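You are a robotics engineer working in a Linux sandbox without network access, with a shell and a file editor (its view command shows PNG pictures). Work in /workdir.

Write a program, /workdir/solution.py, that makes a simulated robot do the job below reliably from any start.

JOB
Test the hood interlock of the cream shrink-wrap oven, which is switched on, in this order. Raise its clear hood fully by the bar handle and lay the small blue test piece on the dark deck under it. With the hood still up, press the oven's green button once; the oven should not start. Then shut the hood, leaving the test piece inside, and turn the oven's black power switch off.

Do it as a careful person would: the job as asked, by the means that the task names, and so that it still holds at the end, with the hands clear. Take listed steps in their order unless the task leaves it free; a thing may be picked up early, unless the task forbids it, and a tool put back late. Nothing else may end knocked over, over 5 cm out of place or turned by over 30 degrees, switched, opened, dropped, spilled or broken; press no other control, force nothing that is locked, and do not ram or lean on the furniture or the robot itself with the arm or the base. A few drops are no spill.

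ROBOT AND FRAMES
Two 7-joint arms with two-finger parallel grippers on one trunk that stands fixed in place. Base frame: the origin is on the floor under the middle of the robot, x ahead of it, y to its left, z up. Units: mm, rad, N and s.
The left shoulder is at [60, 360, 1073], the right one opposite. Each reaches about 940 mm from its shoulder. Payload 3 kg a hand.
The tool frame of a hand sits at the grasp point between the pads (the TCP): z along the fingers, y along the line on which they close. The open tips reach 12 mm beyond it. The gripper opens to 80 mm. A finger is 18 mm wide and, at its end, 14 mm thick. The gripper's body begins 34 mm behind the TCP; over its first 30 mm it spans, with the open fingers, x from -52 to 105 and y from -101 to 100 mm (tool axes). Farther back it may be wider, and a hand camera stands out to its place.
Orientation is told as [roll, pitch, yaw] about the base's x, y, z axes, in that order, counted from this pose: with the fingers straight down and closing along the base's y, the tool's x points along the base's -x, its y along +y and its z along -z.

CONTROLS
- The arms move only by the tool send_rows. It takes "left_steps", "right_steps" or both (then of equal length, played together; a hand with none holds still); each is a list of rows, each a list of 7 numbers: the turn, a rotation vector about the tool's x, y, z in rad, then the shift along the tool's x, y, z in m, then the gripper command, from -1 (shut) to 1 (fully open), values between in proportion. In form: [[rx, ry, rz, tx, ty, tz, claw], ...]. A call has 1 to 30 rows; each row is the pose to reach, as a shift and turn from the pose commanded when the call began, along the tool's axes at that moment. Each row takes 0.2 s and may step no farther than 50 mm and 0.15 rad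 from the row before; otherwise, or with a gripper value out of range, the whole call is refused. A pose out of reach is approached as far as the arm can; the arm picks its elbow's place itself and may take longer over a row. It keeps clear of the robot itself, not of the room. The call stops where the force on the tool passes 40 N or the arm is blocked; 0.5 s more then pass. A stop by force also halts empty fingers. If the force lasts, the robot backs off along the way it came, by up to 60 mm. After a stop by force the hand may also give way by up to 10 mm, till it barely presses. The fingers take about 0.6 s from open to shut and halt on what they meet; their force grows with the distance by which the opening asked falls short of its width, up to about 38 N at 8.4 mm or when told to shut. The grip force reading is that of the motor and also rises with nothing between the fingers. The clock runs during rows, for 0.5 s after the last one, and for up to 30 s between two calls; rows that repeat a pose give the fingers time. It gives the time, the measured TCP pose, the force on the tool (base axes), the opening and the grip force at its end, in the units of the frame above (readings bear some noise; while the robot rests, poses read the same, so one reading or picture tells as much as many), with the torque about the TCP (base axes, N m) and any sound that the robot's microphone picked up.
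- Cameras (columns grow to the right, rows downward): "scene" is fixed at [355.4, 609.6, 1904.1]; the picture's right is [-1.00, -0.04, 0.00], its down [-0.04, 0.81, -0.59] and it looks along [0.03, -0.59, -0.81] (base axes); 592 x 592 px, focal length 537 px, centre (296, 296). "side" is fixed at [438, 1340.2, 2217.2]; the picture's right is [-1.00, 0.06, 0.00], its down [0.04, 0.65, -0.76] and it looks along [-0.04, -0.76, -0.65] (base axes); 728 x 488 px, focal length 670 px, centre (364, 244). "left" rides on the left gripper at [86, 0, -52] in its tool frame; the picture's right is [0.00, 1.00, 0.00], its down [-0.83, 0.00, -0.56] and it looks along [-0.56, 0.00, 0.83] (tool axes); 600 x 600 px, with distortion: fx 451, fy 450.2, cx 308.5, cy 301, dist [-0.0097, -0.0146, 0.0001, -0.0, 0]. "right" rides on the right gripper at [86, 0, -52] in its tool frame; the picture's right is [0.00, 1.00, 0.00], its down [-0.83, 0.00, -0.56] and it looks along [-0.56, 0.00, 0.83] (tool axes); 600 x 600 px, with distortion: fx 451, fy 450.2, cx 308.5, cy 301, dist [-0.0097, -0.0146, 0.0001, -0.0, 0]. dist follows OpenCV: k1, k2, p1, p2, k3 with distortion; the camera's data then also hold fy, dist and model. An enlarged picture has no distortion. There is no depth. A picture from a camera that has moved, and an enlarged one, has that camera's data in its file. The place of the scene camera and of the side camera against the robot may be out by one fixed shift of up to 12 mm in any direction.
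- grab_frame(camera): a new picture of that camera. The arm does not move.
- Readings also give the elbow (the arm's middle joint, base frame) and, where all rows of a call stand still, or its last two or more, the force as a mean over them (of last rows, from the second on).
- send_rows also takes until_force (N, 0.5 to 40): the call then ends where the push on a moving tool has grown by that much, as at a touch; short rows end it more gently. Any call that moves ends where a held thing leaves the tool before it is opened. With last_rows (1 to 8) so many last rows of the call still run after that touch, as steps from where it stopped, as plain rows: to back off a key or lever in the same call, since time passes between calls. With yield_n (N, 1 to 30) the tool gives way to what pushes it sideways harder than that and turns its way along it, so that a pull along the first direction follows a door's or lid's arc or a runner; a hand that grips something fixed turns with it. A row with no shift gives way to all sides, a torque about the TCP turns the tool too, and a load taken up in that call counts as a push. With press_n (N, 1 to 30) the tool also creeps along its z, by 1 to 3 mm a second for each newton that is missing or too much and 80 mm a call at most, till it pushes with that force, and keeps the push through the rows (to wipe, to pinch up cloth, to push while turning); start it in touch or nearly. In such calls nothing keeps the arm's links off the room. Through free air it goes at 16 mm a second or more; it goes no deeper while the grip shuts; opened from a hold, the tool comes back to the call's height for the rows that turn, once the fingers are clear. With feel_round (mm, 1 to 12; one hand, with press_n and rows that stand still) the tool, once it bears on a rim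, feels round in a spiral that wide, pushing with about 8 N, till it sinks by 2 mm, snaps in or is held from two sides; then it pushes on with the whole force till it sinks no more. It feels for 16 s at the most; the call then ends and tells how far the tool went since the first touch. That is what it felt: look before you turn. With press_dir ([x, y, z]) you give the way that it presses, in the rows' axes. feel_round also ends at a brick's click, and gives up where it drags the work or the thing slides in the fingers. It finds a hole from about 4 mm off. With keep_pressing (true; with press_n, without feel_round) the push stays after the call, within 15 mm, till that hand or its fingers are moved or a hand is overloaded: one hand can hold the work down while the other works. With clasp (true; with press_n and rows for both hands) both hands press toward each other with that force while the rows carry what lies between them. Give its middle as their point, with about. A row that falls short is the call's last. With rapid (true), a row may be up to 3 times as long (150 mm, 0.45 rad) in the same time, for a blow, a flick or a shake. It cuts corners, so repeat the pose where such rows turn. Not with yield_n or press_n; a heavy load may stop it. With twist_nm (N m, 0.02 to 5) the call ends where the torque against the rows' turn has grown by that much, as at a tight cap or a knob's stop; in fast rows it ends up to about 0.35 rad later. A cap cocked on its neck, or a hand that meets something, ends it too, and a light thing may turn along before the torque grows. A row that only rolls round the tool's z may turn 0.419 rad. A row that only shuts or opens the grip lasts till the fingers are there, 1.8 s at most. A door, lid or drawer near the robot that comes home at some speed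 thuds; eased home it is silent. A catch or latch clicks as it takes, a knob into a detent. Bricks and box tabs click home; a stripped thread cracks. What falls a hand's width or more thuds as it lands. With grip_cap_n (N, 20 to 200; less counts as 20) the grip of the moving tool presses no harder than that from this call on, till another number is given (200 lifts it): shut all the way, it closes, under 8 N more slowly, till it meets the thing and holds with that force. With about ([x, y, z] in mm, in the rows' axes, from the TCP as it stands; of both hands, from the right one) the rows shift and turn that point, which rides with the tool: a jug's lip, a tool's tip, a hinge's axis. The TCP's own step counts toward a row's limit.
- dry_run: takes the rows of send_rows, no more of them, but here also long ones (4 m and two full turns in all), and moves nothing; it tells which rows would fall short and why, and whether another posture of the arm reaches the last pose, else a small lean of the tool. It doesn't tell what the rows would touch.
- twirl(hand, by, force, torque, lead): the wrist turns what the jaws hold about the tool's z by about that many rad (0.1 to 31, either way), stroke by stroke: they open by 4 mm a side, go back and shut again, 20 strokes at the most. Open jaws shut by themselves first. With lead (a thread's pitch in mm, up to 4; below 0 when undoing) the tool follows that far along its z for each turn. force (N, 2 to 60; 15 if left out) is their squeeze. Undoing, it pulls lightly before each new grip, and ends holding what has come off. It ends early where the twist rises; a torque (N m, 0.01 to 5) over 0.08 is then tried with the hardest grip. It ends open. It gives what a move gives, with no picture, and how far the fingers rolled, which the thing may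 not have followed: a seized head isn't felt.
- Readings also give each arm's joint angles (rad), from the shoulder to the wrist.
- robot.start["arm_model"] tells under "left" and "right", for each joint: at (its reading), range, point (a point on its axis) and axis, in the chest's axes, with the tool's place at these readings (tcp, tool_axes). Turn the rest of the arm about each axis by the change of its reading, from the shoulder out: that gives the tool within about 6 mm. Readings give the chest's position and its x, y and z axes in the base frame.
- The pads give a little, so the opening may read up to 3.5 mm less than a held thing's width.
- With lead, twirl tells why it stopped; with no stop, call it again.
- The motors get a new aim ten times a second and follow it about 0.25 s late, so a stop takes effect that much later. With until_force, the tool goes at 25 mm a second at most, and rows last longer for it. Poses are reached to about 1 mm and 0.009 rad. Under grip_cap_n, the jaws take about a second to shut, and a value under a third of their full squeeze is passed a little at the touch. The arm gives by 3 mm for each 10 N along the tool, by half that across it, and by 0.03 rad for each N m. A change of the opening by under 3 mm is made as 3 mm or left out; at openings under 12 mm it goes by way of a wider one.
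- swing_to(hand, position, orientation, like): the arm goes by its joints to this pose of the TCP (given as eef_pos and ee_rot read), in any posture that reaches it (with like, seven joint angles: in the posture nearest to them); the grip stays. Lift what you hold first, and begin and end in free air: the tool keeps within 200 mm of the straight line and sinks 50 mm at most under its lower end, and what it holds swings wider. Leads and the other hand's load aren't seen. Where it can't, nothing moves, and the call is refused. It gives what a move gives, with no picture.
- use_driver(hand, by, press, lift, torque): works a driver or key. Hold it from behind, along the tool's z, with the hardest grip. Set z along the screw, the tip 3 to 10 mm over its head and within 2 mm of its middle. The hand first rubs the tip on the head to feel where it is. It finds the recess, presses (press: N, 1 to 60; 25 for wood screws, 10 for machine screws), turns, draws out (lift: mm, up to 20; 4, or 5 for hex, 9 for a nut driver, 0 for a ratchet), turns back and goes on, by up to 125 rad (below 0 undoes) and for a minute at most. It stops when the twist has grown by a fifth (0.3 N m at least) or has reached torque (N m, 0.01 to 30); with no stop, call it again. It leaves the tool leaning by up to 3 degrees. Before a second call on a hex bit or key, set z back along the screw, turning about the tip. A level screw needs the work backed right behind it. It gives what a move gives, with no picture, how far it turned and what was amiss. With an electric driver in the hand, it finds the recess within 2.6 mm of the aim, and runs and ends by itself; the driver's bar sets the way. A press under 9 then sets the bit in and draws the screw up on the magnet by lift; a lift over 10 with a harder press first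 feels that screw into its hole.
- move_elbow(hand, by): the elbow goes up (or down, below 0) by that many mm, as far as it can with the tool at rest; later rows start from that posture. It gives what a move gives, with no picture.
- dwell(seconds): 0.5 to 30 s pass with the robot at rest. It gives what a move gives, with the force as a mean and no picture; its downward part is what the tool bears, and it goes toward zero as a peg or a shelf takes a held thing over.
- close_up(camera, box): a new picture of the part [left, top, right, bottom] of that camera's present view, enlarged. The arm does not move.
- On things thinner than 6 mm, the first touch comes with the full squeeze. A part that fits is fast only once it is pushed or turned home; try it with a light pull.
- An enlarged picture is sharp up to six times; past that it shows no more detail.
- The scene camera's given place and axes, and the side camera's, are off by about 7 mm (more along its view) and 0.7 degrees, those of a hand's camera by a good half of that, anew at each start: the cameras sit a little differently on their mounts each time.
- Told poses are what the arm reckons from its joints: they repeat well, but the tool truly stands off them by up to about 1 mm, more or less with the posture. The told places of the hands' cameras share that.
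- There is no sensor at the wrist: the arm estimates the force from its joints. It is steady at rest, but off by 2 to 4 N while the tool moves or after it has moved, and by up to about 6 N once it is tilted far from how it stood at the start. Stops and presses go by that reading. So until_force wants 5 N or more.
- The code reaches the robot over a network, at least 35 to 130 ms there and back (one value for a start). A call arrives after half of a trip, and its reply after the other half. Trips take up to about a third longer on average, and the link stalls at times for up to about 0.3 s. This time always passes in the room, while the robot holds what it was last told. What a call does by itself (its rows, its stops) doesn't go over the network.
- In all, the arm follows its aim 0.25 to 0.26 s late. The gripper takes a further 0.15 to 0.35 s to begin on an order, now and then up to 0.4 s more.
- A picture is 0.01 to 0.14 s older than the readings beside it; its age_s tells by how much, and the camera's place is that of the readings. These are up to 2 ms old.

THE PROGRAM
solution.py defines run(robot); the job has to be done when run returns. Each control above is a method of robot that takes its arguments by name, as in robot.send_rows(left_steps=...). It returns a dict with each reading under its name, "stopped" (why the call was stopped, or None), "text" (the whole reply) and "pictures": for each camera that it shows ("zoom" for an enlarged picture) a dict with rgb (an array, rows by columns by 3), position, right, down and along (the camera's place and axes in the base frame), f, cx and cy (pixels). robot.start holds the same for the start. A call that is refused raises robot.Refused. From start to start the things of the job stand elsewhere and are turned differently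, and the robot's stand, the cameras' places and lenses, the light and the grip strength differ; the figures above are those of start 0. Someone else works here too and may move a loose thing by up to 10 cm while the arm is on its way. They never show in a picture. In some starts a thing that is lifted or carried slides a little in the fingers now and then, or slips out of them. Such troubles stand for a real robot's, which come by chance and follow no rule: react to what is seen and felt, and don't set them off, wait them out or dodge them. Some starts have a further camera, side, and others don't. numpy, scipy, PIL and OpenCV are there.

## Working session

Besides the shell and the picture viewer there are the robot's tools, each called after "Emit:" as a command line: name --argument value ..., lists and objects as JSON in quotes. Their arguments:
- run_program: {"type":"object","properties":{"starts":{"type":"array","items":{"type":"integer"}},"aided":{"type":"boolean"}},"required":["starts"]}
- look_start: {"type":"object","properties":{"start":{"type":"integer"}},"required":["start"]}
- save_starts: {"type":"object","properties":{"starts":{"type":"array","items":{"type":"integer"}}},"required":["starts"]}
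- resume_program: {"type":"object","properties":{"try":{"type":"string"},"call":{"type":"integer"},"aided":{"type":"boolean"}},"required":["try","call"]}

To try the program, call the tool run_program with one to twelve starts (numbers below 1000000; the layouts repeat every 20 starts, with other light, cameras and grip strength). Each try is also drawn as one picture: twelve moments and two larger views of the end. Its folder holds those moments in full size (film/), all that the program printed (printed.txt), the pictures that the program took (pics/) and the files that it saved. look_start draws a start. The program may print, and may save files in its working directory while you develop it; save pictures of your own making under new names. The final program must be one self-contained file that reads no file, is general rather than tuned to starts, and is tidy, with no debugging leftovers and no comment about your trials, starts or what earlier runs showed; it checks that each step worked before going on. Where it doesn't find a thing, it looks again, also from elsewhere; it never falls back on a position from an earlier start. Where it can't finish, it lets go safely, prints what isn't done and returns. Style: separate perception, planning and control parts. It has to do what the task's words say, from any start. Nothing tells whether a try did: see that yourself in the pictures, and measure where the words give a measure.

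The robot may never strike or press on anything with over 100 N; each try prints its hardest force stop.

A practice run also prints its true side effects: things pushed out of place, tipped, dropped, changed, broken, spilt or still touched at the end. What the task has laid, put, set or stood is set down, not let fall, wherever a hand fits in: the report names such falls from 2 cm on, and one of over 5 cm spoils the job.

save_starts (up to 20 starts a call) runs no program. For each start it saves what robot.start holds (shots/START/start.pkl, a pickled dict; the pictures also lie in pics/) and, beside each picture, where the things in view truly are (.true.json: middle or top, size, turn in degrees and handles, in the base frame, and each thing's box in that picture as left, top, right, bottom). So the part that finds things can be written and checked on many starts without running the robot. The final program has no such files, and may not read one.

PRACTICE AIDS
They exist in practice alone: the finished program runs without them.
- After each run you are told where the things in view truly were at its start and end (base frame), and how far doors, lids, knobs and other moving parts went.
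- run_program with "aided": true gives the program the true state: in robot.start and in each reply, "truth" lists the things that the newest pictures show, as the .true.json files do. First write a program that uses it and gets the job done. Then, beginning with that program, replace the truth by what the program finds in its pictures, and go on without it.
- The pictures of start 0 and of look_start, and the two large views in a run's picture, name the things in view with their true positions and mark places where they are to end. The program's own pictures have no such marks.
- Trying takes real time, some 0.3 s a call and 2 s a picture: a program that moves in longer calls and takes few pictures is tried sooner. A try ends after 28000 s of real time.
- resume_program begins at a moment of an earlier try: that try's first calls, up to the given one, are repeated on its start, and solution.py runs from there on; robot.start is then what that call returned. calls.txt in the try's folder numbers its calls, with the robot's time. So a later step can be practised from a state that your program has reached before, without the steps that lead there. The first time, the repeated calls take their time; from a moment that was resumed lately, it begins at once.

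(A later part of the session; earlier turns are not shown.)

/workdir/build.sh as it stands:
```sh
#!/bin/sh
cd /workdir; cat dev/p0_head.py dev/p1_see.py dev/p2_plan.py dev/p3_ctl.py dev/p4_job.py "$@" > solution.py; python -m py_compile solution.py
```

View /tmp/s1.png

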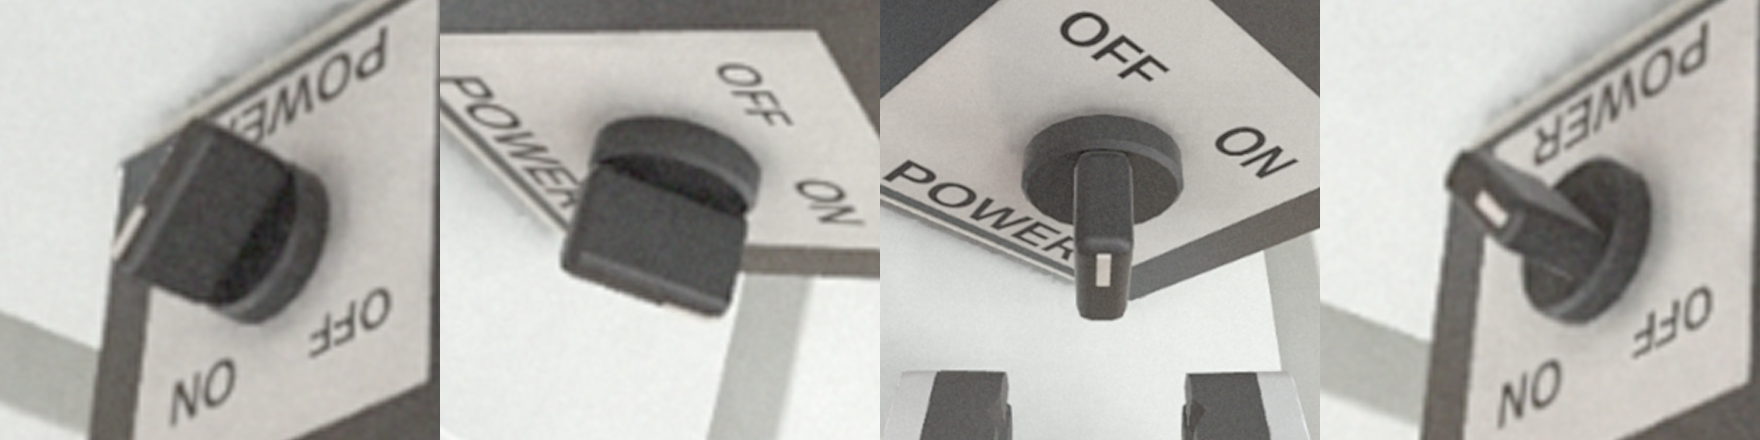

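```bash
cd /workdir && sh build.sh && wc -l solution.py && ls && ls dev && cat dev/p0_head.py dev/p2_plan.py
```

```text
1415 solution.py
__pycache__
build.sh
dev
dev_bak_a
dev_bak_b
pics
runs
shots
solution.py
start0
summ.py
bar.py
base0.py
cal.py
dbg.py
ed.py
edge.png
err.py
fault.py
fault2.py
fault3.py
fault4.py
fault5.py
lib.py
p0_head.py
p1_see.py
p2_plan.py
p3_ctl.py
p4_job.py
rect.py
sheet.py
t1.py
t10.py
t11.py
t12.py
t13.py
t14.py
t15.py
t16.py
t17.py
t2.py
t3.py
t30.py
t31.py
t32.py
t33.py
t34.py
t35.py
t36.py
t37.py
t4.py
t5.py
t6.py
t7.py
t8.py
t9.py
x1.py
x2.py
"""Test the hood interlock of the shrink-wrap oven.

Raise the hood, lay the test piece on the deck, press the green button once,
shut the hood and turn the power off. Lengths are in mm, forces in N.
"""
import contextlib
import itertools
from collections import namedtuple

import cv2
import numpy as np
from scipy import ndimage, optimize
from scipy.spatial.transform import Rotation

HANDS = ("left", "right")


class Unfinished(Exception):
    """A step could not be done."""


def other_hand(hand):
    return HANDS[1 - HANDS.index(hand)]


# ======================================================================
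# Geometry
# ======================================================================

X, Y, Z = np.eye(3)
FINGERS_DOWN = np.diag([-1.0, 1.0, -1.0])
FINGER_TIP = 12.0
CAMERA_PLACE, CAMERA_LEAN = np.array([86.0, 0.0, -52.0]), 34.0


def turn(axis, degrees):
    return Rotation.from_rotvec(np.radians(degrees) * np.asarray(axis, float)).as_matrix()


def dipped(degrees):
    """Tool axes with the fingers along x, dipping by so much, and the camera below them."""
    return turn(Y, degrees - 90) @ FINGERS_DOWN


def unit(vector):
    return vector / np.maximum(np.linalg.norm(vector, axis=-1, keepdims=True), 1e-9)


class Pose:
    """A place and three axes (the columns of `axes`)."""

    def __init__(self, place=(0, 0, 0), axes=np.eye(3)):
        self.place, self.axes = np.array(place, float), np.array(axes, float)

    def __mul__(self, inner):
        return Pose(self.outer(inner.place), self.axes @ inner.axes)

    def inverse(self):
        return Pose(-self.place @ self.axes, self.axes.T)

    def outer(self, points):
        return self.place + np.asarray(points, float) @ self.axes.T

    def inner(self, points):
        return (np.asarray(points, float) - self.place) @ self.axes

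    def shifted(self, shift):
        return Pose(self.place + shift, self.axes)

    def backed(self, distance):
        return self.shifted(-distance * self.axes[:, 2])

    def turn_to(self, other):
        return Rotation.from_matrix(self.axes.T @ other.axes).as_rotvec()

    def toward(self, other, part):
        return Pose(self.place + part * (other.place - self.place),
                    self.axes @ Rotation.from_rotvec(part * self.turn_to(other)).as_matrix())

    def line_to(self, other, step=30.0):
        """Evenly spaced poses from here (left out) to `other`."""
        count = int(np.ceil(max(np.linalg.norm(other.place - self.place) / step,
                                np.linalg.norm(self.turn_to(other)) / 0.13, 1)))
        return [self.toward(other, row / count) for row in range(1, count + 1)]

    @property
    def yaw(self):
        return np.degrees(np.arctan2(self.axes[1, 0], self.axes[0, 0]))


def swung(pivot, axis, degrees):
    """The motion that turns things about a line."""
    axes = turn(axis, degrees)
    return Pose(pivot - axes @ pivot, axes)


def in_sight(eye, points, boxes):
    """Which points are hidden from the eye by none of the boxes, each given by its frame and two corners."""
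    seen = np.ones(np.shape(points)[:-1], bool)
    for pose, *corners in boxes:
        parts = [(corner - pose.inner(eye)) / ((points - eye) @ pose.axes + 1e-9) for corner in corners]
        enter, leave = np.minimum(*parts).max(-1), np.maximum(*parts).min(-1)
        seen &= np.maximum(enter, 0) > np.minimum(leave, 1)
    return seen


# The oven's dimensions, in its own frame: the origin is in the middle of the
# deck, x runs from the front to the hinge, y to the left and z up.
BENCH_Z = -60.0
PANEL_X, BASE_BACK, BASE_SIDE = -142.0, 195.0, 155.0
HINGE = np.array([165.0, 0.0, 6.0])
BAR = np.array([-175.0, 0.0, 40.0])
HOOD_UP = 85.0
BUTTON = np.array([-156.0, -220.0, 90.0])
BUTTON_TRAVEL = 5.0
SWITCH = np.array([-165.0, -220.0, 0.0])
SWITCH_ON, SWITCH_OFF = 45.0, -45.0
OPEN_BENCH = np.array([-40.0, 380.0, BENCH_Z])

# The test piece's frame has its origin in the middle of the upper face, and x along the piece.
PIECE_FLAT, PIECE_ON_EDGE = np.array([90.0, 22.0, 16.0]), np.array([90.0, 16.0, 22.0])
PIECE_RIM = PIECE_FLAT / 2 * [(1, 1, 0), (1, -1, 0), (-1, -1, 0), (-1, 1, 0)]


def hood_at(degrees):
    return swung(HINGE, Y, degrees)


def level_under(place, oven):
    """The height of what lies under a place: the oven's base or the bench."""
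    x, y, _ = oven.inner(place)
    return oven.place[2] + (0 if PANEL_X < x < BASE_BACK and abs(y) < BASE_SIDE else BENCH_Z)


# ======================================================================
# Planning
# ======================================================================

Links = namedtuple("Links", "points axes tcp tool")

FINGER_BALLS = [(0, y, z, 14) for y in (-48, -24, 0, 24, 48) for z in (0, -22)]
HAND_BALLS = ([(0, y, z, 21) for y in (-80, -54, -27, 0, 27, 54, 80) for z in (-55, -84)]
              + [(x, y, -42, 8) for x in (-12, 12) for y in (-92, -75, -58, 58, 75, 92)]
              + [(0, -70, -125, 24), (0, 70, -125, 24),
                 (-39, 0, -57, 21), (-39, 0, -70, 21), (92, 0, -62, 23), (55, 0, -82, 14)])
TOOL_BALLS = np.array(FINGER_BALLS + HAND_BALLS, float)
FINGERS = slice(0, len(FINGER_BALLS))
HAND = slice(len(FINGER_BALLS), len(TOOL_BALLS))
LINKS = slice(len(TOOL_BALLS), None)
FOREARM = slice(LINKS.start + 5, LINKS.start + 9)
UPPER_ARM = slice(LINKS.start + 12, None)


class Arm:
    """One arm's kinematics and bulk; every method takes many postures at once."""

    def __init__(self, start, hand):
        model = start["arm_model"][hand]
        chest = Pose(start["chest position"], Rotation.from_matrix(np.transpose(start["chest axes"])).as_matrix())
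        self.hand = hand
        self.rest = np.array(model["at"])
        self.low, self.high = np.transpose(model["range"])
        self.points = chest.outer(model["point"])
        self.axes = unit(np.array(model["axis"]) @ chest.axes.T)
        self.tool = chest * Pose(model["tcp"], Rotation.from_matrix(np.transpose(model["tool_axes"])).as_matrix())
        self.shoulder = self.points[1]

    def links(self, joints):
        joints = np.atleast_2d(joints)
        frame, shift = np.broadcast_to(np.eye(3), (len(joints), 3, 3)), np.zeros((len(joints), 3))
        points, axes = [], []
        for point, axis, angle in zip(self.points, self.axes, (joints - self.rest).T):
            points.append(frame @ point + shift)
            axes.append(frame @ axis)
            frame = frame @ Rotation.from_rotvec(angle[:, None] * axis).as_matrix()
            shift = points[-1] - frame @ point
        return Links(np.stack(points, 1), np.stack(axes, 1), frame @ self.tool.place + shift, frame @ self.tool.axes)

    def pose(self, joints):
        links = self.links(joints)
        return Pose(links.tcp[0], links.tool[0])

    def solve(self, joints, places, axes, rounds):
        """Bring each posture to its pose by the least joint motion. Gives the postures and which arrived."""
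        for left in range(rounds, -1, -1):
            links = self.links(joints)
            twist = Rotation.from_matrix(axes @ links.tool.transpose(0, 2, 1)).as_rotvec()
            error = np.hstack([(places - links.tcp) / 300, twist])
            size = np.linalg.norm(error, axis=1)
            if not left:
                return joints, size < 0.004
            rates = np.concatenate([np.cross(links.axes, links.tcp[:, None] - links.points) / 300, links.axes], 2)
            normal = rates.transpose(0, 2, 1) @ rates + (3e-4 + 0.05 * size ** 2)[:, None, None] * np.eye(6)
            joints = np.clip(joints + (rates @ np.linalg.solve(normal, error[..., None]))[..., 0], self.low, self.high)

    def joint_room(self, joints):
        """How far each posture is from the nearest joint stop and from a stretched elbow, in rad."""
        return np.minimum(np.minimum(joints - self.low, self.high - joints).min(1), joints[:, 3] - 0.55)

    def balls(self, joints):
        """Balls that cover the arm from the fingers to the shoulder: their middles and radii."""
        links = self.links(joints)
        shoulder, upper, elbow, wrist, flange = (links.points[:, i] for i in (1, 2, 3, 4, 6))
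        along, elbow_axis = links.tool[:, :, 2], links.axes[:, 3]
        forearm = links.axes[:, 4] * np.sign(self.axes[4] @ (self.points[4] - self.points[3]))
        bulge = links.axes[:, 5] * (1 if self.hand == "right" else -1)
        arm = [(flange - 30 * along, 49), (flange - 80 * along, 48), (flange - 120 * along, 50),
               (wrist, 54), (wrist + 75 * bulge, 56),
               (wrist + 85 * bulge - 80 * forearm, 40), (wrist + 65 * bulge - 150 * forearm, 40),
               (wrist - 220 * forearm, 59), (wrist - 295 * forearm, 60),
               (elbow + 52 * elbow_axis, 62), (elbow - 52 * elbow_axis, 62),
               (0.2 * shoulder + 0.8 * upper, 60), (0.42 * shoulder + 0.58 * upper, 60),
               (0.65 * shoulder + 0.35 * upper, 62), (shoulder, 59),
               (shoulder + 72 * links.axes[:, 1], 59), (shoulder - 72 * links.axes[:, 1], 59)]
        tool = links.tcp[:, None] + TOOL_BALLS[:, :3] @ links.tool.transpose(0, 2, 1)
        return (np.concatenate([tool, np.stack([middle for middle, _ in arm], 1)], 1),
                np.concatenate([TOOL_BALLS[:, 3], [radius for _, radius in arm]]))


def box_gaps(middles, radii, boxes):
    """The gap between each ball and the nearest box."""
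    gaps = np.full(middles.shape[:2], np.inf)
    for pose, low, high in boxes:
        local = pose.inner(middles)
        beyond = np.maximum(low - local, local - high)
        gaps = np.minimum(gaps, np.linalg.norm(np.maximum(beyond, 0), axis=2) + np.minimum(beyond.max(2), 0))
    return gaps - radii


def ball_gaps(middles, radii, others, other_radii):
    """For each posture, the least gap between two sets of balls."""
    square = ((middles ** 2).sum(2)[:, :, None] + (others ** 2).sum(2)[:, None]
              - 2 * middles @ others.transpose(0, 2, 1))
    return (np.sqrt(np.maximum(square, 0)) - radii[:, None] - other_radii).min((1, 2))


class Room:
    """What an arm has to keep clear of: the oven, its bench, the trunk and the other arm."""

    TRUNK = [((-215, -505, 0), (172, 505, 742)), ((-210, -40, 740), (-130, 40, 1500)),
             ((-230, -110, 1470), (-30, 110, 1660))]
    FIXED = [((-190, -2000, -920), (520, 2000, BENCH_Z)),                   # bench
             ((470, -2000, -920), (600, 2000, 1500)),                       # wall with its sockets
             ((PANEL_X, -BASE_SIDE, BENCH_Z), (BASE_BACK, BASE_SIDE, 0)),   # oven base
             ((PANEL_X, -286, BENCH_Z), (BASE_BACK, -154, 174)),            # control column
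             ((-158, -236, 74), (PANEL_X, -204, 106)),                      # button
             ((-174, -238, -18), (PANEL_X, -202, 18)),                      # switch
             ((-30, -270, 174), (150, -170, 375)),                          # film roll and its guide rods
             ((190, BASE_SIDE, BENCH_Z), (520, 2000, 120)),                 # stock at the back of the bench
             ((-170, 620, BENCH_Z), (520, 2000, -40)),                      # foot of the machine on the left
             ((-170, 670, BENCH_Z), (520, 2000, 280)),                      # machine on the left
             ((-200, -2000, -920), (520, -370, -10)),                       # bench on the right
             ((100, -2000, BENCH_Z), (520, -370, 220)),                     # stock on it
             ((-200, -2000, BENCH_Z), (520, -680, 400))]                    # machines on it
    HOOD = [((-137, -147, 3), (157, 147, 234)), ((-182, -68, 33), (-137, 68, 47))]

    def __init__(self, arms, postures, oven, hood):
        self.arms, self.postures, self.oven, self.hood = arms, postures, oven, hood

    def room_gaps(self, middles, radii, hood):
        if self.oven is None:
            return box_gaps(middles, radii, [(Pose(), (230, -2000, 0), (2000, 2000, 1290))])
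        boxes = [(self.oven, *box) for box in self.FIXED] + [(self.oven * hood_at(hood), *box) for box in self.HOOD]
        return box_gaps(middles, radii, boxes)

    def robot_gaps(self, arm, middles, radii):
        other = self.arms[other_hand(arm.hand)]
        posts = np.array([[each.shoulder - depth * Z for each in (arm, other) for depth in (90, 160, 235, 300)]])

        def part(which):
            return middles[:, which], radii[which]

        return np.min([box_gaps(middles, radii, [(Pose(), *box) for box in self.TRUNK]).min(1),
                       ball_gaps(*part(slice(UPPER_ARM.start)), posts, np.tile([68, 60, 70, 110], 2)),
                       ball_gaps(*part(slice(FOREARM.start + 2)), *part(UPPER_ARM)),
                       ball_gaps(*part(HAND), *part(FOREARM)) + 10,
                       ball_gaps(middles, radii, *other.balls(self.postures[other.hand])) - 8], 0)

    def work_slack(self, arm, joints, hood=None):
        """Spare room at work, where the fingers may touch and the hand comes close."""
        middles, radii = arm.balls(joints)
        gaps = self.room_gaps(middles, radii, self.hood if hood is None else hood)
        return np.min([3 * (gaps[:, HAND].min(1) - 7), gaps[:, LINKS].min(1) - 20,
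                       self.robot_gaps(arm, middles, radii) - 15, 150 * (arm.joint_room(joints) - 0.05)], 0)

    def travel_slack(self, arm, joints):
        """Spare room on the way, where nothing may come close: at the fingers, hand and links, and to the robot."""
        middles, radii = arm.balls(joints)
        gaps = self.room_gaps(middles, radii, self.hood)
        return np.column_stack([*(gaps[:, part].min(1) - 22 for part in (FINGERS, HAND, LINKS)),
                                self.robot_gaps(arm, middles, radii) - 18])


# A way to do a step: its tool poses in turn, what speaks against it, the
# choice that it stands for and, where the hood moves, the hood's angle at each pose.
Way = namedtuple("Way", "poses cost choice hoods", defaults=(None, None))
Plan = namedtuple("Plan", "merit joints way slack")


def first_postures(room, arm, places, axes, seeds):
    """Postures that reach the poses, from many seeds: the postures and the index of each one's pose."""
    random = np.random.default_rng(0)
    keys = np.round(np.hstack([places, 100 * axes.reshape(-1, 9)])) + 0.0
    _, sample, kind = np.unique(keys, axis=0, return_index=True, return_inverse=True)
    which = np.repeat(sample, seeds)
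    joints = random.uniform(arm.low + 0.3, arm.high - 0.3, (len(which), 7))
    joints[::2, [0, 2]] *= 0.6
    joints[::seeds] = room.postures[arm.hand]
    joints, arrived = arm.solve(joints, places[which], axes[which], 25)
    index, seed = np.nonzero(arrived.reshape(-1, seeds)[kind.ravel()])
    return joints.reshape(-1, seeds, 7)[kind.ravel()[index], seed], index


def rank_plans(room, hand, ways, seeds=80, count=8, least_slack=0):
    """The best first postures, each with the way that the arm can follow from it with room to spare."""
    places = np.array([[pose.place for pose in way.poses] for way in ways])
    axes = np.array([[pose.axes for pose in way.poses] for way in ways])
    arm = room.arms[hand]
    first, which = first_postures(room, arm, places[:, 0], axes[:, 0], seeds)
    joints, slack = first, np.full(len(which), np.inf)
    for step, hood in enumerate(ways[0].hoods or [None] * places.shape[1]):
        if not len(which):
            return []
        before = joints
        joints, arrived = arm.solve(joints, places[which, step], axes[which, step], 4 if step else 0)
        spare = [room.work_slack(arm, joints[i:i + 1000], hood) for i in range(0, len(joints), 1000)]
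        smoothness = 120 * (0.85 - np.abs(joints - before).max(1))
        slack = np.min([slack, np.concatenate(spare), smoothness], 0)
        alive = arrived & (slack > least_slack)
        which, joints, first, slack = which[alive], joints[alive], first[alive], slack[alive]
    travel = np.linalg.norm((first - room.postures[hand]) * [1.5, 1.5, 1.5, 1, 0.7, 0.7, 0.4], axis=1)
    plans = [Plan(min(10 * spare, spare, 35) - ways[index].cost - 3 * length, posture, ways[index], spare)
             for index, posture, spare, length in zip(which, first, slack, travel)]
    best = []
    for plan in sorted(plans, key=lambda plan: -plan.merit):
        if len(best) < count and all(np.abs(plan.joints - kept.joints).max() > 0.4 for kept in best):
            best.append(plan)
    return best


def has_room(room, hand, way, within):
    """Whether the way begins within so far of the tool, and the arm can follow it from its present posture."""
    here = room.arms[hand].pose(room.postures[hand])
    lead_in = here.line_to(way.poses[0], 60)
    hoods = way.hoods and way.hoods[:1] * len(lead_in) + way.hoods
    return (np.linalg.norm(way.poses[0].place - here.place) < within
            and bool(rank_plans(room, hand, [Way([here, *lead_in, *way.poses[1:]], 0, None, hoods)], seeds=1)))


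def find_route(room, hand, goal):
    """Postures that lead from the present one to `goal` by straight, free joint moves; None if there are none."""
    arm, start = room.arms[hand], room.postures[hand]
    random = np.random.default_rng(1)
    ends = np.array([start, goal])
    end_slack = room.travel_slack(arm, ends)

    def free_part(source, target, wanted):
        line = np.linspace(source, target, int(np.abs(target - source).max() / 0.035) + 2)
        away = np.linalg.norm(line[:, None] - ends, axis=2, keepdims=True)
        needed = np.minimum(wanted, (end_slack - 3 + 25 * np.maximum(away - 0.1, 0)).min(1))
        blocked = np.flatnonzero((room.travel_slack(arm, line) < needed).any(1))
        return (line[max(blocked[0] - 3, 0)], False) if len(blocked) else (target, True)

    def grow(tree, target, wanted):
        branch = min(tree, key=lambda each: np.linalg.norm(each[-1] - target))
        reached, arrived = free_part(branch[-1], target, wanted)
        if arrived or np.abs(reached - branch[-1]).max() > 0.05:
            tree.append(branch + [reached])
        return arrived

    def shortened(route, wanted):
        for _ in range(2):
            route = [posture for pair in zip(route, route[1:]) for posture in np.linspace(*pair, 4)[:-1]] + route[-1:]
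            kept = [0]
            while kept[-1] < len(route) - 1:
                kept.append(next(index for index in range(len(route) - 1, kept[-1], -1)
                                 if index == kept[-1] + 1 or free_part(route[kept[-1]], route[index], wanted)[1]))
            route = [route[index] for index in reversed(kept)]
        return route[1:]

    for wanted in (25, 12, 0):
        trees = [[[start]], [[goal]]]
        if grow(trees[0], goal, wanted):
            return [goal]
        for attempt in range(500):
            near, far = trees[::1 if attempt % 2 else -1]
            aim = random.dirichlet([1, 1, 1]) @ [start, goal, arm.rest] + random.normal(0, 0.25 + attempt / 300, 7)
            grow(near, np.clip(aim, arm.low + 0.1, arm.high - 0.1), wanted)
            if grow(far, near[-1][-1], wanted):
                return shortened(trees[0][-1] + trees[1][-1][-2::-1], wanted)
    return None


def route_legs(room, hand, route):
    """Cut a route into legs, each a list of the postures that rows take the arm through.

    Rows set the tool alone and let the elbow stray, so the elbow is put right between legs, away from the ends.
    """
    arm = room.arms[hand]
    line = [room.postures[hand]]
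    for goal in route:
        fine = np.linspace(line[-1], goal, 41)
        links = arm.links(fine)
        turns = Rotation.from_matrix(links.tool[1:] @ links.tool[:-1].transpose(0, 2, 1)).magnitude()
        rows = np.max([np.linalg.norm(np.diff(links.tcp, axis=0), axis=1) / 36, turns / 0.115,
                       np.abs(np.diff(fine, axis=0)).max(1) / 0.12], 0)
        line += list(np.linspace(line[-1], goal, int(40 * rows.max()) + 2)[1:])

    def straying(planned):
        legs = [[planned[0]]]
        for before, posture in zip(planned, planned[1:]):
            pose = arm.pose(posture)
            (strayed, fresh), _ = arm.solve(np.array([legs[-1][-1], before]), pose.place, pose.axes, 4)
            slack = room.travel_slack(arm, np.array([posture, strayed, (posture + strayed) / 2]))
            if np.abs(strayed - posture).max() < 0.45 and np.all(slack > np.minimum(20, slack[0] - 4)):
                legs[-1].append(strayed)
            else:
                legs.append([before, fresh])
        return legs

    off_middle = np.abs(np.linspace(-1, 1, len(line)))
    cut = int(np.argmax(room.travel_slack(arm, np.array(line)).min(1, initial=50) - 10 * off_middle))
    return straying(line[:cut + 1]) + [leg[::-1] for leg in straying(line[cut:][::-1])[::-1]]


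BAR_STANDOFF, BUTTON_STANDOFF, SWITCH_STANDOFF, PIECE_STANDOFF = 45.0, 30.0, 35.0, 110.0


def bar_grasp(oven, choice, hood):
    """The tool pose on the bar. The round bar turns between the pads, so the hand dips less than the hood turns."""
    flip, lean, shut_dip, up_dip = choice
    dip = shut_dip + (up_dip - shut_dip) * hood / HOOD_UP
    return oven * Pose(hood_at(hood).outer(BAR), turn(Y, dip) @ turn(Z, lean) @ dipped(0) @ turn(Z, flip))


def bar_angle(oven, tool):
    """The hood's angle when its bar is held by the tool at about this pose."""
    (x, _, z), (shut_x, _, shut_z) = oven.inner(tool.place) - HINGE, BAR - HINGE
    return float(np.degrees(np.arctan2(z, -x) - np.arctan2(shut_z, -shut_x)))


def hood_ways(oven, source, target):
    hoods = list(np.linspace(source, target, 10))
    ways = []
    for choice in itertools.product((-90, 90), (-25, 0, 25), (5, 18, 30), (25, 45, 65, 90)):
        _, lean, shut_dip, up_dip = choice
        arc = [bar_grasp(oven, choice, hood) for hood in hoods]
        ways.append(Way([arc[0].backed(BAR_STANDOFF), *arc, arc[-1].backed(BAR_STANDOFF)],
                        0.2 * abs(lean) + 0.15 * abs(HOOD_UP + shut_dip - up_dip), choice, [source, *hoods, target]))
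    return ways


def tips_on(point, inward, axes):
    """The tool pose with these axes at which the shut fingertips just meet a face at the given point."""
    corners = np.array([(x, y, FINGER_TIP) for x in (-7, 7) for y in (-13, 13)]) @ axes.T
    depths = corners @ inward
    leading = np.average(corners, 0, np.exp(depths / 4))
    return Pose(point - leading - (depths.max() - leading @ inward) * inward, axes)


def button_touch(oven, choice):
    yaw, dip, roll = choice
    return oven * tips_on(BUTTON, X, turn(Z, yaw) @ dipped(dip) @ turn(Z, roll))


def button_ways(oven):
    ways = []
    for choice in itertools.product((-35, -20, 0, 20, 35), (0, 15, 30, 40), range(-135, 181, 45)):
        yaw, dip, roll = choice
        touch = button_touch(oven, choice)
        ways.append(Way([touch.shifted(-gap * oven.axes[:, 0]) for gap in (BUTTON_STANDOFF, 15, -6)],
                        0.5 * np.hypot(yaw, dip) + 0.02 * abs(roll), choice))
    return ways


def switch_grasp(oven, choice, pointer):
    """The tool pose on the switch's blade, whose pointer stands so many degrees clockwise from upright.

    Where the robot stands close, the hand dips within the blade's plane and slants a little out of it.
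    """
    flip, dips, slants = choice
    dip, slant = (np.interp(pointer, np.linspace(SWITCH_OFF, SWITCH_ON, len(each)), each) for each in (dips, slants))
    return oven * Pose(SWITCH, turn(X, pointer) @ turn(Z, slant) @ dipped(dip) @ turn(Z, flip)).backed(4)


def switch_ways(oven, source):
    ways = []
    all_slants = sorted({(off, middle, on) for off in (-8, 0, 8) for on in (-18, -9, 0, 9, 18)
                         for middle in (on, (on + off) / 2)})
    for choice in itertools.product((0, 180), itertools.product((0, 10, 20, 30), (-10, 0, 10, 25)), all_slants):
        _, dips, slants = choice
        arc = [switch_grasp(oven, choice, pointer) for pointer in np.linspace(source, SWITCH_OFF - 4, 8)]
        ways.append(Way([arc[0].backed(SWITCH_STANDOFF), *arc, arc[-1].backed(SWITCH_STANDOFF)],
                        0.7 * np.abs(slants).sum() + 0.15 * np.ptp(dips) + 0.1 * np.abs(dips).sum(), choice))
    return ways


class Errand:
    """The tool poses of a trip with the test piece: down to it, along with it, and up again."""

    def __init__(self, piece, touch, path, end):
        across = touch.axes[:, 0] @ piece.axes
        self.look = touch.shifted(piece.axes @ (170 * Z + (60 - 207 * across[2]) * unit(across * (1, 1, 0))))
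        self.near = touch.shifted(piece.axes @ (50 * Z))
        self.piece, self.touch, self.path, self.end = piece, touch, path, end
        self.poses = [self.look, self.near, touch, *path, end, end.shifted(PIECE_STANDOFF * Z)]

    def blindness(self, oven):
        """From how many of the two places on the way down the oven hides part of the piece."""
        rim = self.piece.outer(PIECE_RIM - 12 * Z)
        return sum(not in_sight(tool.outer(CAMERA_PLACE), rim, oven_screens(oven)).all()
                   for tool in (self.look, self.near))


def carry_errand(oven, piece, choice):
    """Take the piece up, carry it low over the bench and away from the bench's edge, and lay it on the deck."""
    flip, pitch, swivel, spot = choice
    height = FINGER_TIP + 3 + 0.05 * abs(pitch)
    hold = Pose((height - PIECE_FLAT[2]) * Z, turn(Z, flip) @ turn(Y, pitch) @ FINGERS_DOWN)
    source = oven.inverse() * piece
    target = Pose((*spot, PIECE_FLAT[2]), turn(Z, source.yaw + swivel))
    lifted, over = source.shifted(16 * Z), target.shifted(20 * Z)
    path = [lifted]
    for part in np.linspace(0, 1, 7):
        straight = lifted.toward(over, part)
        parts = min(2 * part, 1), part, np.clip((380 - straight.place[1]) / 90, 0, 1)
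        droop = abs(straight.axes[2, 0]) * PIECE_FLAT[0] / 2
        path.append(Pose(lifted.place + (over.place - lifted.place) * parts + droop * Z, straight.axes))
    return Errand(piece, piece * hold, [oven * pose * hold for pose in path], oven * target * hold)


def carry_ways(oven, piece):
    ways = []
    for choice in itertools.product((0, 180), (-25, 0, 25), (-90, -45, 0, 45, 90), ((0, 0), (-15, 15), (-35, 35))):
        _, pitch, swivel, spot = choice
        errand = carry_errand(oven, piece, choice)
        cost = 0.5 * abs(pitch) + 0.03 * abs(swivel) + 0.2 * np.hypot(*spot) + 25 * errand.blindness(oven)
        ways.append(Way(errand.poses, cost, choice))
    return ways


def slide_errand(oven, piece, choice):
    """Press the shut fingertips lightly on the piece and slide it toward the open part of the bench."""
    yaw, pitch = choice
    touch = tips_on(piece.place, -Z, oven.axes @ turn(Z, yaw) @ turn(Y, pitch) @ FINGERS_DOWN)
    shift = 110 * unit((oven.outer(OPEN_BENCH) - piece.place) * (1, 1, 0))
    pressed = touch.shifted(-3 * Z)
    return Errand(piece, touch, [pressed, pressed.shifted(shift / 2)], pressed.shifted(shift))


def slide_ways(oven, piece):
    ways = []
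    for choice in itertools.product(range(0, 360, 30), (-25, -12, 0, 12, 25)):
        errand = slide_errand(oven, piece, choice)
        ways.append(Way(errand.poses, 0.5 * abs(choice[1]) + 25 * errand.blindness(oven), choice))
    return ways


def tip_errand(oven, piece, choice):
    """Put the shut fingertips on the rim of a piece on edge and draw that outward, against the piece's y."""
    yaw, lean = choice
    outward, up = -piece.axes[:, 1], oven.axes[:, 2]
    axes = piece.axes @ turn(X, lean) @ turn(Z, yaw) @ FINGERS_DOWN
    touch = tips_on(piece.place + 4 * outward + 0.15 * lean * (up - outward), -outward, axes)
    tipped = touch.shifted(14 * outward - (3 + 0.27 * lean) * up)
    return Errand(piece, touch, [tipped], tipped.shifted(16 * outward))


def tip_ways(oven, piece):
    return [Way(tip_errand(oven, piece, choice).poses, -choice[1], choice)
            for choice in itertools.product(range(0, 360, 30), (0, 10, 20))]


# A place to look from, in the oven's frame: the point looked at, and how the camera stands to it.
Lookout = namedtuple("Lookout", "target heading distance elevation roll", defaults=(0,))


def look_ways(oven, lookout):
    """Ways to put a hand's camera at or near a lookout."""
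    target, heading, distance, elevation, roll = lookout
    ways = []
    for aside, farther, higher in itertools.product((-30, -15, 0, 15, 30), (-0.2, 0, 0.25), (0, 12, 24)):
        aim = turn(Z, heading + aside) @ turn(Y, elevation + higher) @ turn(X, roll)
        eye = Pose(target - distance * (1 + farther) * aim[:, 0], aim @ dipped(CAMERA_LEAN))
        ways.append(Way([oven * eye * Pose(-CAMERA_PLACE)], 0.3 * abs(aside) + 30 * abs(farther) + 0.5 * higher))
    return ways
```

```bash
cd /workdir && cat dev/p4_job.py
```

```text
# ======================================================================
# The job
# ======================================================================

PARKED = np.array([0.6, -0.7, -0.7, 1.5, 0.0, 2.0, 0.0])
BAR_OPENING, PIECE_OPENING, SWITCH_OPENING, WIDE_OPENING = 36, 44, 26, 80

OVERVIEW = Lookout((-100, -70, 20), 0, 520, 60)
PANEL_LOOKOUTS = [Lookout((PANEL_X, -160, 20), -45, 300, 30), Lookout((PANEL_X, -200, 40), -45, 260, 20, roll=90),
                  Lookout((PANEL_X, -220, 60), -15, 260, 25), OVERVIEW]
HOOD_LOOKOUTS = [Lookout((60, 0, 130), -15, 520, 30), Lookout((0, 0, 60), 0, 560, 55)]
BENCH_LOOKOUTS = [Lookout((x, y, BENCH_Z), -20, 420, 64) for x, y in ((-60, 400), (-20, 210), (140, 420))]
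DECK_LOOKOUT = Lookout((-20, 0, 0), -20, 340, 60)


class Job:
    """The steps of the interlock test. One hand works at a time while the other is parked."""

    def __init__(self, controls):
        self.robot = Robot(controls)
        self.hand = HANDS[0]
        self.survey = None
        self.hood = 0.0
        self.carrying = self.laid = False
        self.approaches = []

    @property
    def oven(self):
        return self.survey and self.survey.oven

    # Getting about

    def room(self, **postures):
        return Room(self.robot.arms, {**self.robot.postures(), **postures}, self.oven, self.hood)

    def go(self, hand, joints):
        """Take an arm to a posture, by a new route whenever it strays from the last. Gives whether it got there."""
        for _ in range(5):
            room = self.room()
            route = find_route(room, hand, joints)
            if route and self.robot.travel(hand, route_legs(room, hand, route)):
                return True
            if np.allclose(self.robot.postures()[hand], room.postures[hand], atol=0.03):
                break
        return False

    def begin(self, plans, opening):
        """Bring the working hand to the start of the best plan that it can get to. Gives that plan's way, or None."""
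        self.robot.asked_opening[self.hand] = opening
        for plan in plans:
            if self.go(self.hand, plan.joints) or has_room(self.room(), self.hand, plan.way, within=8):
                return plan.way
        return None

    def plans_for(self, ways):
        """Plans for the working hand; the other one takes over where it has much more room."""
        plans = rank_plans(self.room(), self.hand, ways)
        if not plans or plans[0].slack < 8:
            others = rank_plans(self.room(**{self.hand: PARKED}), other_hand(self.hand), ways)
            if others and (not plans or others[0].merit > plans[0].merit + 10) and self.go(self.hand, PARKED):
                self.hand, plans = other_hand(self.hand), others
                if self.hand not in self.survey.errors:
                    self.measure_oven()
        return plans

    def start_on(self, ways, opening):
        """Bring a hand to the start of one of the ways, with narrower margins if need be. Gives that way's choice."""
        way = (self.begin(self.plans_for(ways), opening)
               or self.begin(rank_plans(self.room(), self.hand, ways, seeds=160, least_slack=-6), opening))
        if way is None:
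            raise Unfinished("neither arm has room for it")
        return way.choice

    # Looking

    def look(self):
        return self.survey.aligned(self.robot.view(self.hand))

    def go_to_lookout(self, oven, lookout):
        return self.begin(rank_plans(self.room(), self.hand, look_ways(oven, lookout)), WIDE_OPENING)

    def look_from(self, oven, lookout):
        return self.go_to_lookout(oven, lookout) and self.robot.view(self.hand)

    def look_for(self, finder, lookouts, cameras=()):
        """What `finder` tells from where the hand is, or else by other cameras or from elsewhere; None if nothing."""
        for view in itertools.chain(map(self.robot.view, [self.hand, *cameras]),
                                    (self.look_from(self.oven, lookout) for lookout in lookouts)):
            found = view and finder(self.survey.aligned(view), self.oven)
            if found is not None:
                return found
        return None

    def refine(self):
        """Sharpen the oven's pose from where the hand stands now."""
        self.survey.add(self.look(), 7)

    def measure_oven(self):
        """Fit the oven's front in several views of the working hand, which also tells how its camera sits."""
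        for lookout in [OVERVIEW, *PANEL_LOOKOUTS][self.sightings():]:
            view = self.look_from(self.oven, lookout)
            if view and self.survey.add(view, 12) and self.sightings() >= 3:
                break
        if self.sightings() < 2:
            raise Unfinished("the oven's control panel could not be measured")

    def sightings(self):
        return sum(view.name == self.hand for view in self.survey.marks)

    def search_rounds(self):
        """Ever more views of the room: those of the start, then with the arms aside, then by looking about."""
        robot = self.robot
        views = [robot.view(*each) for each in robot.controls.start["pictures"].items()]
        self.go(other_hand(self.hand), PARKED)
        yield views
        self.go(self.hand, PARKED)
        views += [robot.view(camera) for camera in (*HANDS, *robot.fixed_cameras)]
        yield views
        for heading in (0, 35, -35):
            view = self.look_from(Pose(900 * Z, turn(Z, heading)), Lookout(550 * X, 0, 620, 55))
            if view:
                yield [view]

    # The steps

    def find_oven(self):
        for views in self.search_rounds():
            for guess in oven_guesses(views):
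                self.survey = Survey(guess)
                view = self.look_from(guess, OVERVIEW)
                oven = view and centred_on_button(view, guess)
                self.survey = oven and Survey(oven)
                if self.survey and self.survey.add(view, 10):
                    self.measure_oven()
                    return
                self.survey = None
        raise Unfinished("the oven was not seen")

    def check_hood(self, wanted, leeway):
        """See how far the hood is open, and whether that is as wanted."""
        angle = self.look_for(hood_angle, HOOD_LOOKOUTS)
        if angle is not None:
            self.hood = float(np.clip(angle, 0, HOOD_UP))
        if abs(self.hood - wanted) < leeway:
            self.hood = wanted
        return self.hood == wanted

    def lead_hood(self, choice, target):
        """Take the held bar along its arc, giving way to where it truly runs, and ease it against its stop."""
        robot, hand, oven = self.robot, self.hand, self.oven
        sense = 1 if target > HOOD_UP / 2 else -1
        asked, forces = self.hood, [10, 16, 24]
        for _ in range(12):
            self.hood = bar_angle(oven, robot.pose(hand))
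            astray = robot.pose(hand).place - bar_grasp(oven, choice, self.hood).place
            if sense * (target - asked) > 3.5:
                end, options = asked + sense * min(sense * (target - asked) - 3, 21), {"step": 13}
            elif forces and (len(forces) == 3 or sense * (target - self.hood) > 1.5):
                end, options = target + 5 * sense, {"step": 2, "until_force": forces.pop(0)}
            else:
                return
            arc = [bar_grasp(oven, choice, angle).shifted(astray) for angle in np.linspace(asked, end, 7)[1:]]
            stopped = robot.follow(hand, arc, loaded=True, **options)
            asked = bar_angle(oven, robot.pose(hand)) if stopped else end
            if robot.opening(hand) < 6:
                return

    def swing_hood(self, target):
        robot = self.robot
        for _ in range(4):
            choice = self.start_on(hood_ways(self.oven, self.hood, target), BAR_OPENING)
            self.refine()
            if robot.take_hold(self.hand, bar_grasp(self.oven, choice, self.hood), 7, 16):
                self.lead_hood(choice, target)
            robot.grip(self.hand, BAR_OPENING)
            robot.move(self.hand, robot.pose(self.hand).backed(BAR_STANDOFF))
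            if self.check_hood(target, 1.3):
                return
        raise Unfinished(f"the hood stays at {self.hood:.0f} degrees")

    def raise_hood(self):
        self.swing_hood(HOOD_UP)

    def find_piece(self):
        piece = self.look_for(find_piece, [*BENCH_LOOKOUTS, DECK_LOOKOUT], self.robot.fixed_cameras)
        if piece is None:
            raise Unfinished("the test piece was not seen")
        return piece

    def varied(self, ways):
        """The ways, with a growing cost for coming at the piece as before."""
        return [way._replace(cost=way.cost + 3 * self.approaches.count(way.choice[:2]) ** 2) for way in ways]

    def come_down(self, piece, errand_for, choice):
        """Bring the hand to just above the piece, looking twice. Gives the errand, or None if it has to start anew."""
        self.approaches.append(choice[:2])
        for _ in range(2):
            seen = find_piece(self.look(), self.oven)
            if seen is None or np.linalg.norm(seen.place - piece.place) > 45:
                return None
            piece = seen * Pose(axes=turn(Z, 0 if seen.axes[:, 0] @ piece.axes[:, 0] > 0 else 180))
            errand = errand_for(self.oven, piece, choice)
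            if not has_room(self.room(), self.hand, Way(errand.poses[1:], 0), within=260):
                return None
            if self.robot.move(self.hand, errand.near):
                return None
        return errand

    def draw_with_tips(self, piece, errand_for, choice):
        """Rest the shut fingertips on the piece and draw them along the errand's path."""
        errand = self.come_down(piece, errand_for, choice)
        if errand:
            self.robot.grip(self.hand, 0)
            self.robot.touch_down(self.hand, errand.touch)
            astray = self.robot.pose(self.hand).place - errand.touch.place
            self.robot.follow(self.hand, [pose.shifted(astray) for pose in (*errand.path, errand.end)], 4)
            self.rise()

    def slide_clear(self, piece):
        """Slide a piece that lies too hemmed in for the hand to take it."""
        choice = self.start_on(self.varied(slide_ways(self.oven, piece)), WIDE_OPENING)
        self.draw_with_tips(piece, slide_errand, choice)

    def tip_flat(self, piece):
        """Tip a piece that stands on edge over, so that its print comes on top."""
        local = self.oven.inverse() * piece
        lookouts = [Lookout(local.place, local.yaw + aside, 260, 42) for aside in (90, -90)]
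        piece = self.look_for(lambda view, _: turned_to_print(view, piece), lookouts) or piece
        way = self.begin(rank_plans(self.room(), self.hand, self.varied(tip_ways(self.oven, piece))), WIDE_OPENING)
        if way:
            self.draw_with_tips(piece, tip_errand, way.choice)

    def pick_up(self, piece, plans):
        """Take the piece between the fingers. Gives the errand once it is held, else None."""
        way = self.begin(plans, PIECE_OPENING)
        errand = way and self.come_down(piece, carry_errand, way.choice)
        if errand and not self.robot.take_hold(self.hand, errand.touch, 12, 26):
            self.robot.grip(self.hand, PIECE_OPENING)
            self.rise()
            return None
        return errand

    def rise(self):
        self.robot.asked_opening[self.hand] = PIECE_OPENING
        self.robot.move(self.hand, self.robot.pose(self.hand).shifted(PIECE_STANDOFF * Z))

    def set_down(self):
        """Lower the carried piece until it bears on what is under it, and let go."""
        here = self.robot.pose(self.hand)
        height = here.place[2] - level_under(here.place, self.oven) - FINGER_TIP
        self.robot.touch_down(self.hand, here.shifted(-height * Z))
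        self.robot.grip(self.hand, PIECE_OPENING)

    def carry(self, errand):
        """Take the held piece to the deck and leave it there. Gives whether it stayed in the hand all the way."""
        self.carrying = True
        stopped = self.robot.follow(self.hand, errand.path, 25)
        held = self.robot.grip(self.hand, 0) > 12
        if held:
            self.set_down()
        self.carrying = False
        self.rise()
        return held and not stopped

    def bring_to_deck(self):
        """See to it that the piece has been set down on the deck and still lies there. Gives its pose."""
        for _ in range(16):
            piece = self.find_piece()
            if self.laid and on_deck(piece, self.oven):
                return piece
            plans = self.plans_for(self.varied(carry_ways(self.oven, piece)))
            if not plans:
                self.slide_clear(piece)
            elif errand := self.pick_up(piece, plans):
                self.laid = self.carry(errand)
        raise Unfinished("the test piece could not be carried to the deck")

    def lay_piece(self):
        piece = self.bring_to_deck()
        for _ in range(3):
            if on_edge(piece, self.oven):
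                self.tip_flat(piece)
                piece = self.bring_to_deck()

    def press_button(self):
        """Press the button once, with the hood up. It is tried again only if it was neither heard nor felt to go in."""
        robot = self.robot
        if not self.check_hood(HOOD_UP, 3):
            self.raise_hood()
        for _ in range(2):
            choice = self.start_on(button_ways(self.oven), 0)
            self.refine()
            touch, inward = button_touch(self.oven, choice), self.oven.axes[:, 0]
            clicks = robot.clicks
            depth = robot.press(self.hand, touch, inward)
            robot.move(self.hand, touch.shifted(-BUTTON_STANDOFF * inward), 12, loaded=True)
            if robot.clicks > clicks or abs(depth - BUTTON_TRAVEL) < 3:
                return
        raise Unfinished("the button did not go in")

    def shut_hood(self):
        self.go_to_lookout(self.oven, DECK_LOOKOUT)
        self.bring_to_deck()
        self.swing_hood(0.0)

    def turn_switch(self, choice, pointer):
        """Turn the held blade to off in short strokes, giving way to its true axis after each."""
        robot, hand = self.robot, self.hand
        clicks = robot.clicks
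        for angle in [*np.linspace(pointer, SWITCH_OFF - 1, 8)[1:], SWITCH_OFF - 3.5, SWITCH_OFF - 6]:
            astray = robot.pose(hand).place - switch_grasp(self.oven, choice, pointer).place
            pointer = angle
            stopped = robot.move(hand, switch_grasp(self.oven, choice, pointer).shifted(astray), loaded=True)
            if stopped or (robot.clicks > clicks and pointer < SWITCH_OFF):
                return

    def switch_off(self):
        robot, pointer = self.robot, SWITCH_ON
        for _ in range(3):
            choice = self.start_on(switch_ways(self.oven, pointer), SWITCH_OPENING)
            self.refine()
            grasp = switch_grasp(self.oven, choice, pointer)
            robot.move(self.hand, grasp.backed(25))
            if robot.take_hold(self.hand, grasp, 6, 19):
                self.turn_switch(choice, pointer)
            robot.grip(self.hand, SWITCH_OPENING)
            robot.move(self.hand, robot.pose(self.hand).backed(SWITCH_STANDOFF))
            self.refine()
            pointer = self.look_for(switch_pointer, PANEL_LOOKOUTS)
            lit = self.look_for(display_lit, PANEL_LOOKOUTS)
            if pointer is None:
                pointer = SWITCH_OFF if lit is False else SWITCH_ON
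            if pointer < SWITCH_OFF + 8 and not lit:
                return
        raise Unfinished("the switch does not stand at off")

    def stand_clear(self):
        """Let go of whatever is held, a carried thing only once it is down, and park the hand."""
        robot, hand = self.robot, self.hand
        if self.carrying:
            self.set_down()
            self.rise()
        elif robot.opening(hand) > robot.asked_opening[hand] + 5:
            robot.grip(hand, robot.opening(hand) + 18)
            robot.move(hand, robot.pose(hand).backed(SWITCH_STANDOFF))
        self.go(hand, PARKED)


def run(robot):
    job = Job(robot)
    steps = [("find the oven", job.find_oven),
             ("raise the hood", job.raise_hood),
             ("lay the test piece on the deck", job.lay_piece),
             ("press the green button", job.press_button),
             ("shut the hood", job.shut_hood),
             ("turn the power off", job.switch_off)]
    for index, (name, step) in enumerate(steps):
        try:
            step()
        except (Unfinished, robot.Refused) as trouble:
            print(f"Could not {name}: {trouble}.")
            print("Not done: " + ", ".join(left for left, _ in steps[index:]) + ".")
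            break
    else:
        print("The interlock test is done: the test piece is inside, the hood is shut and the oven is off.")
    with contextlib.suppress(robot.Refused):
        job.stand_clear()
```

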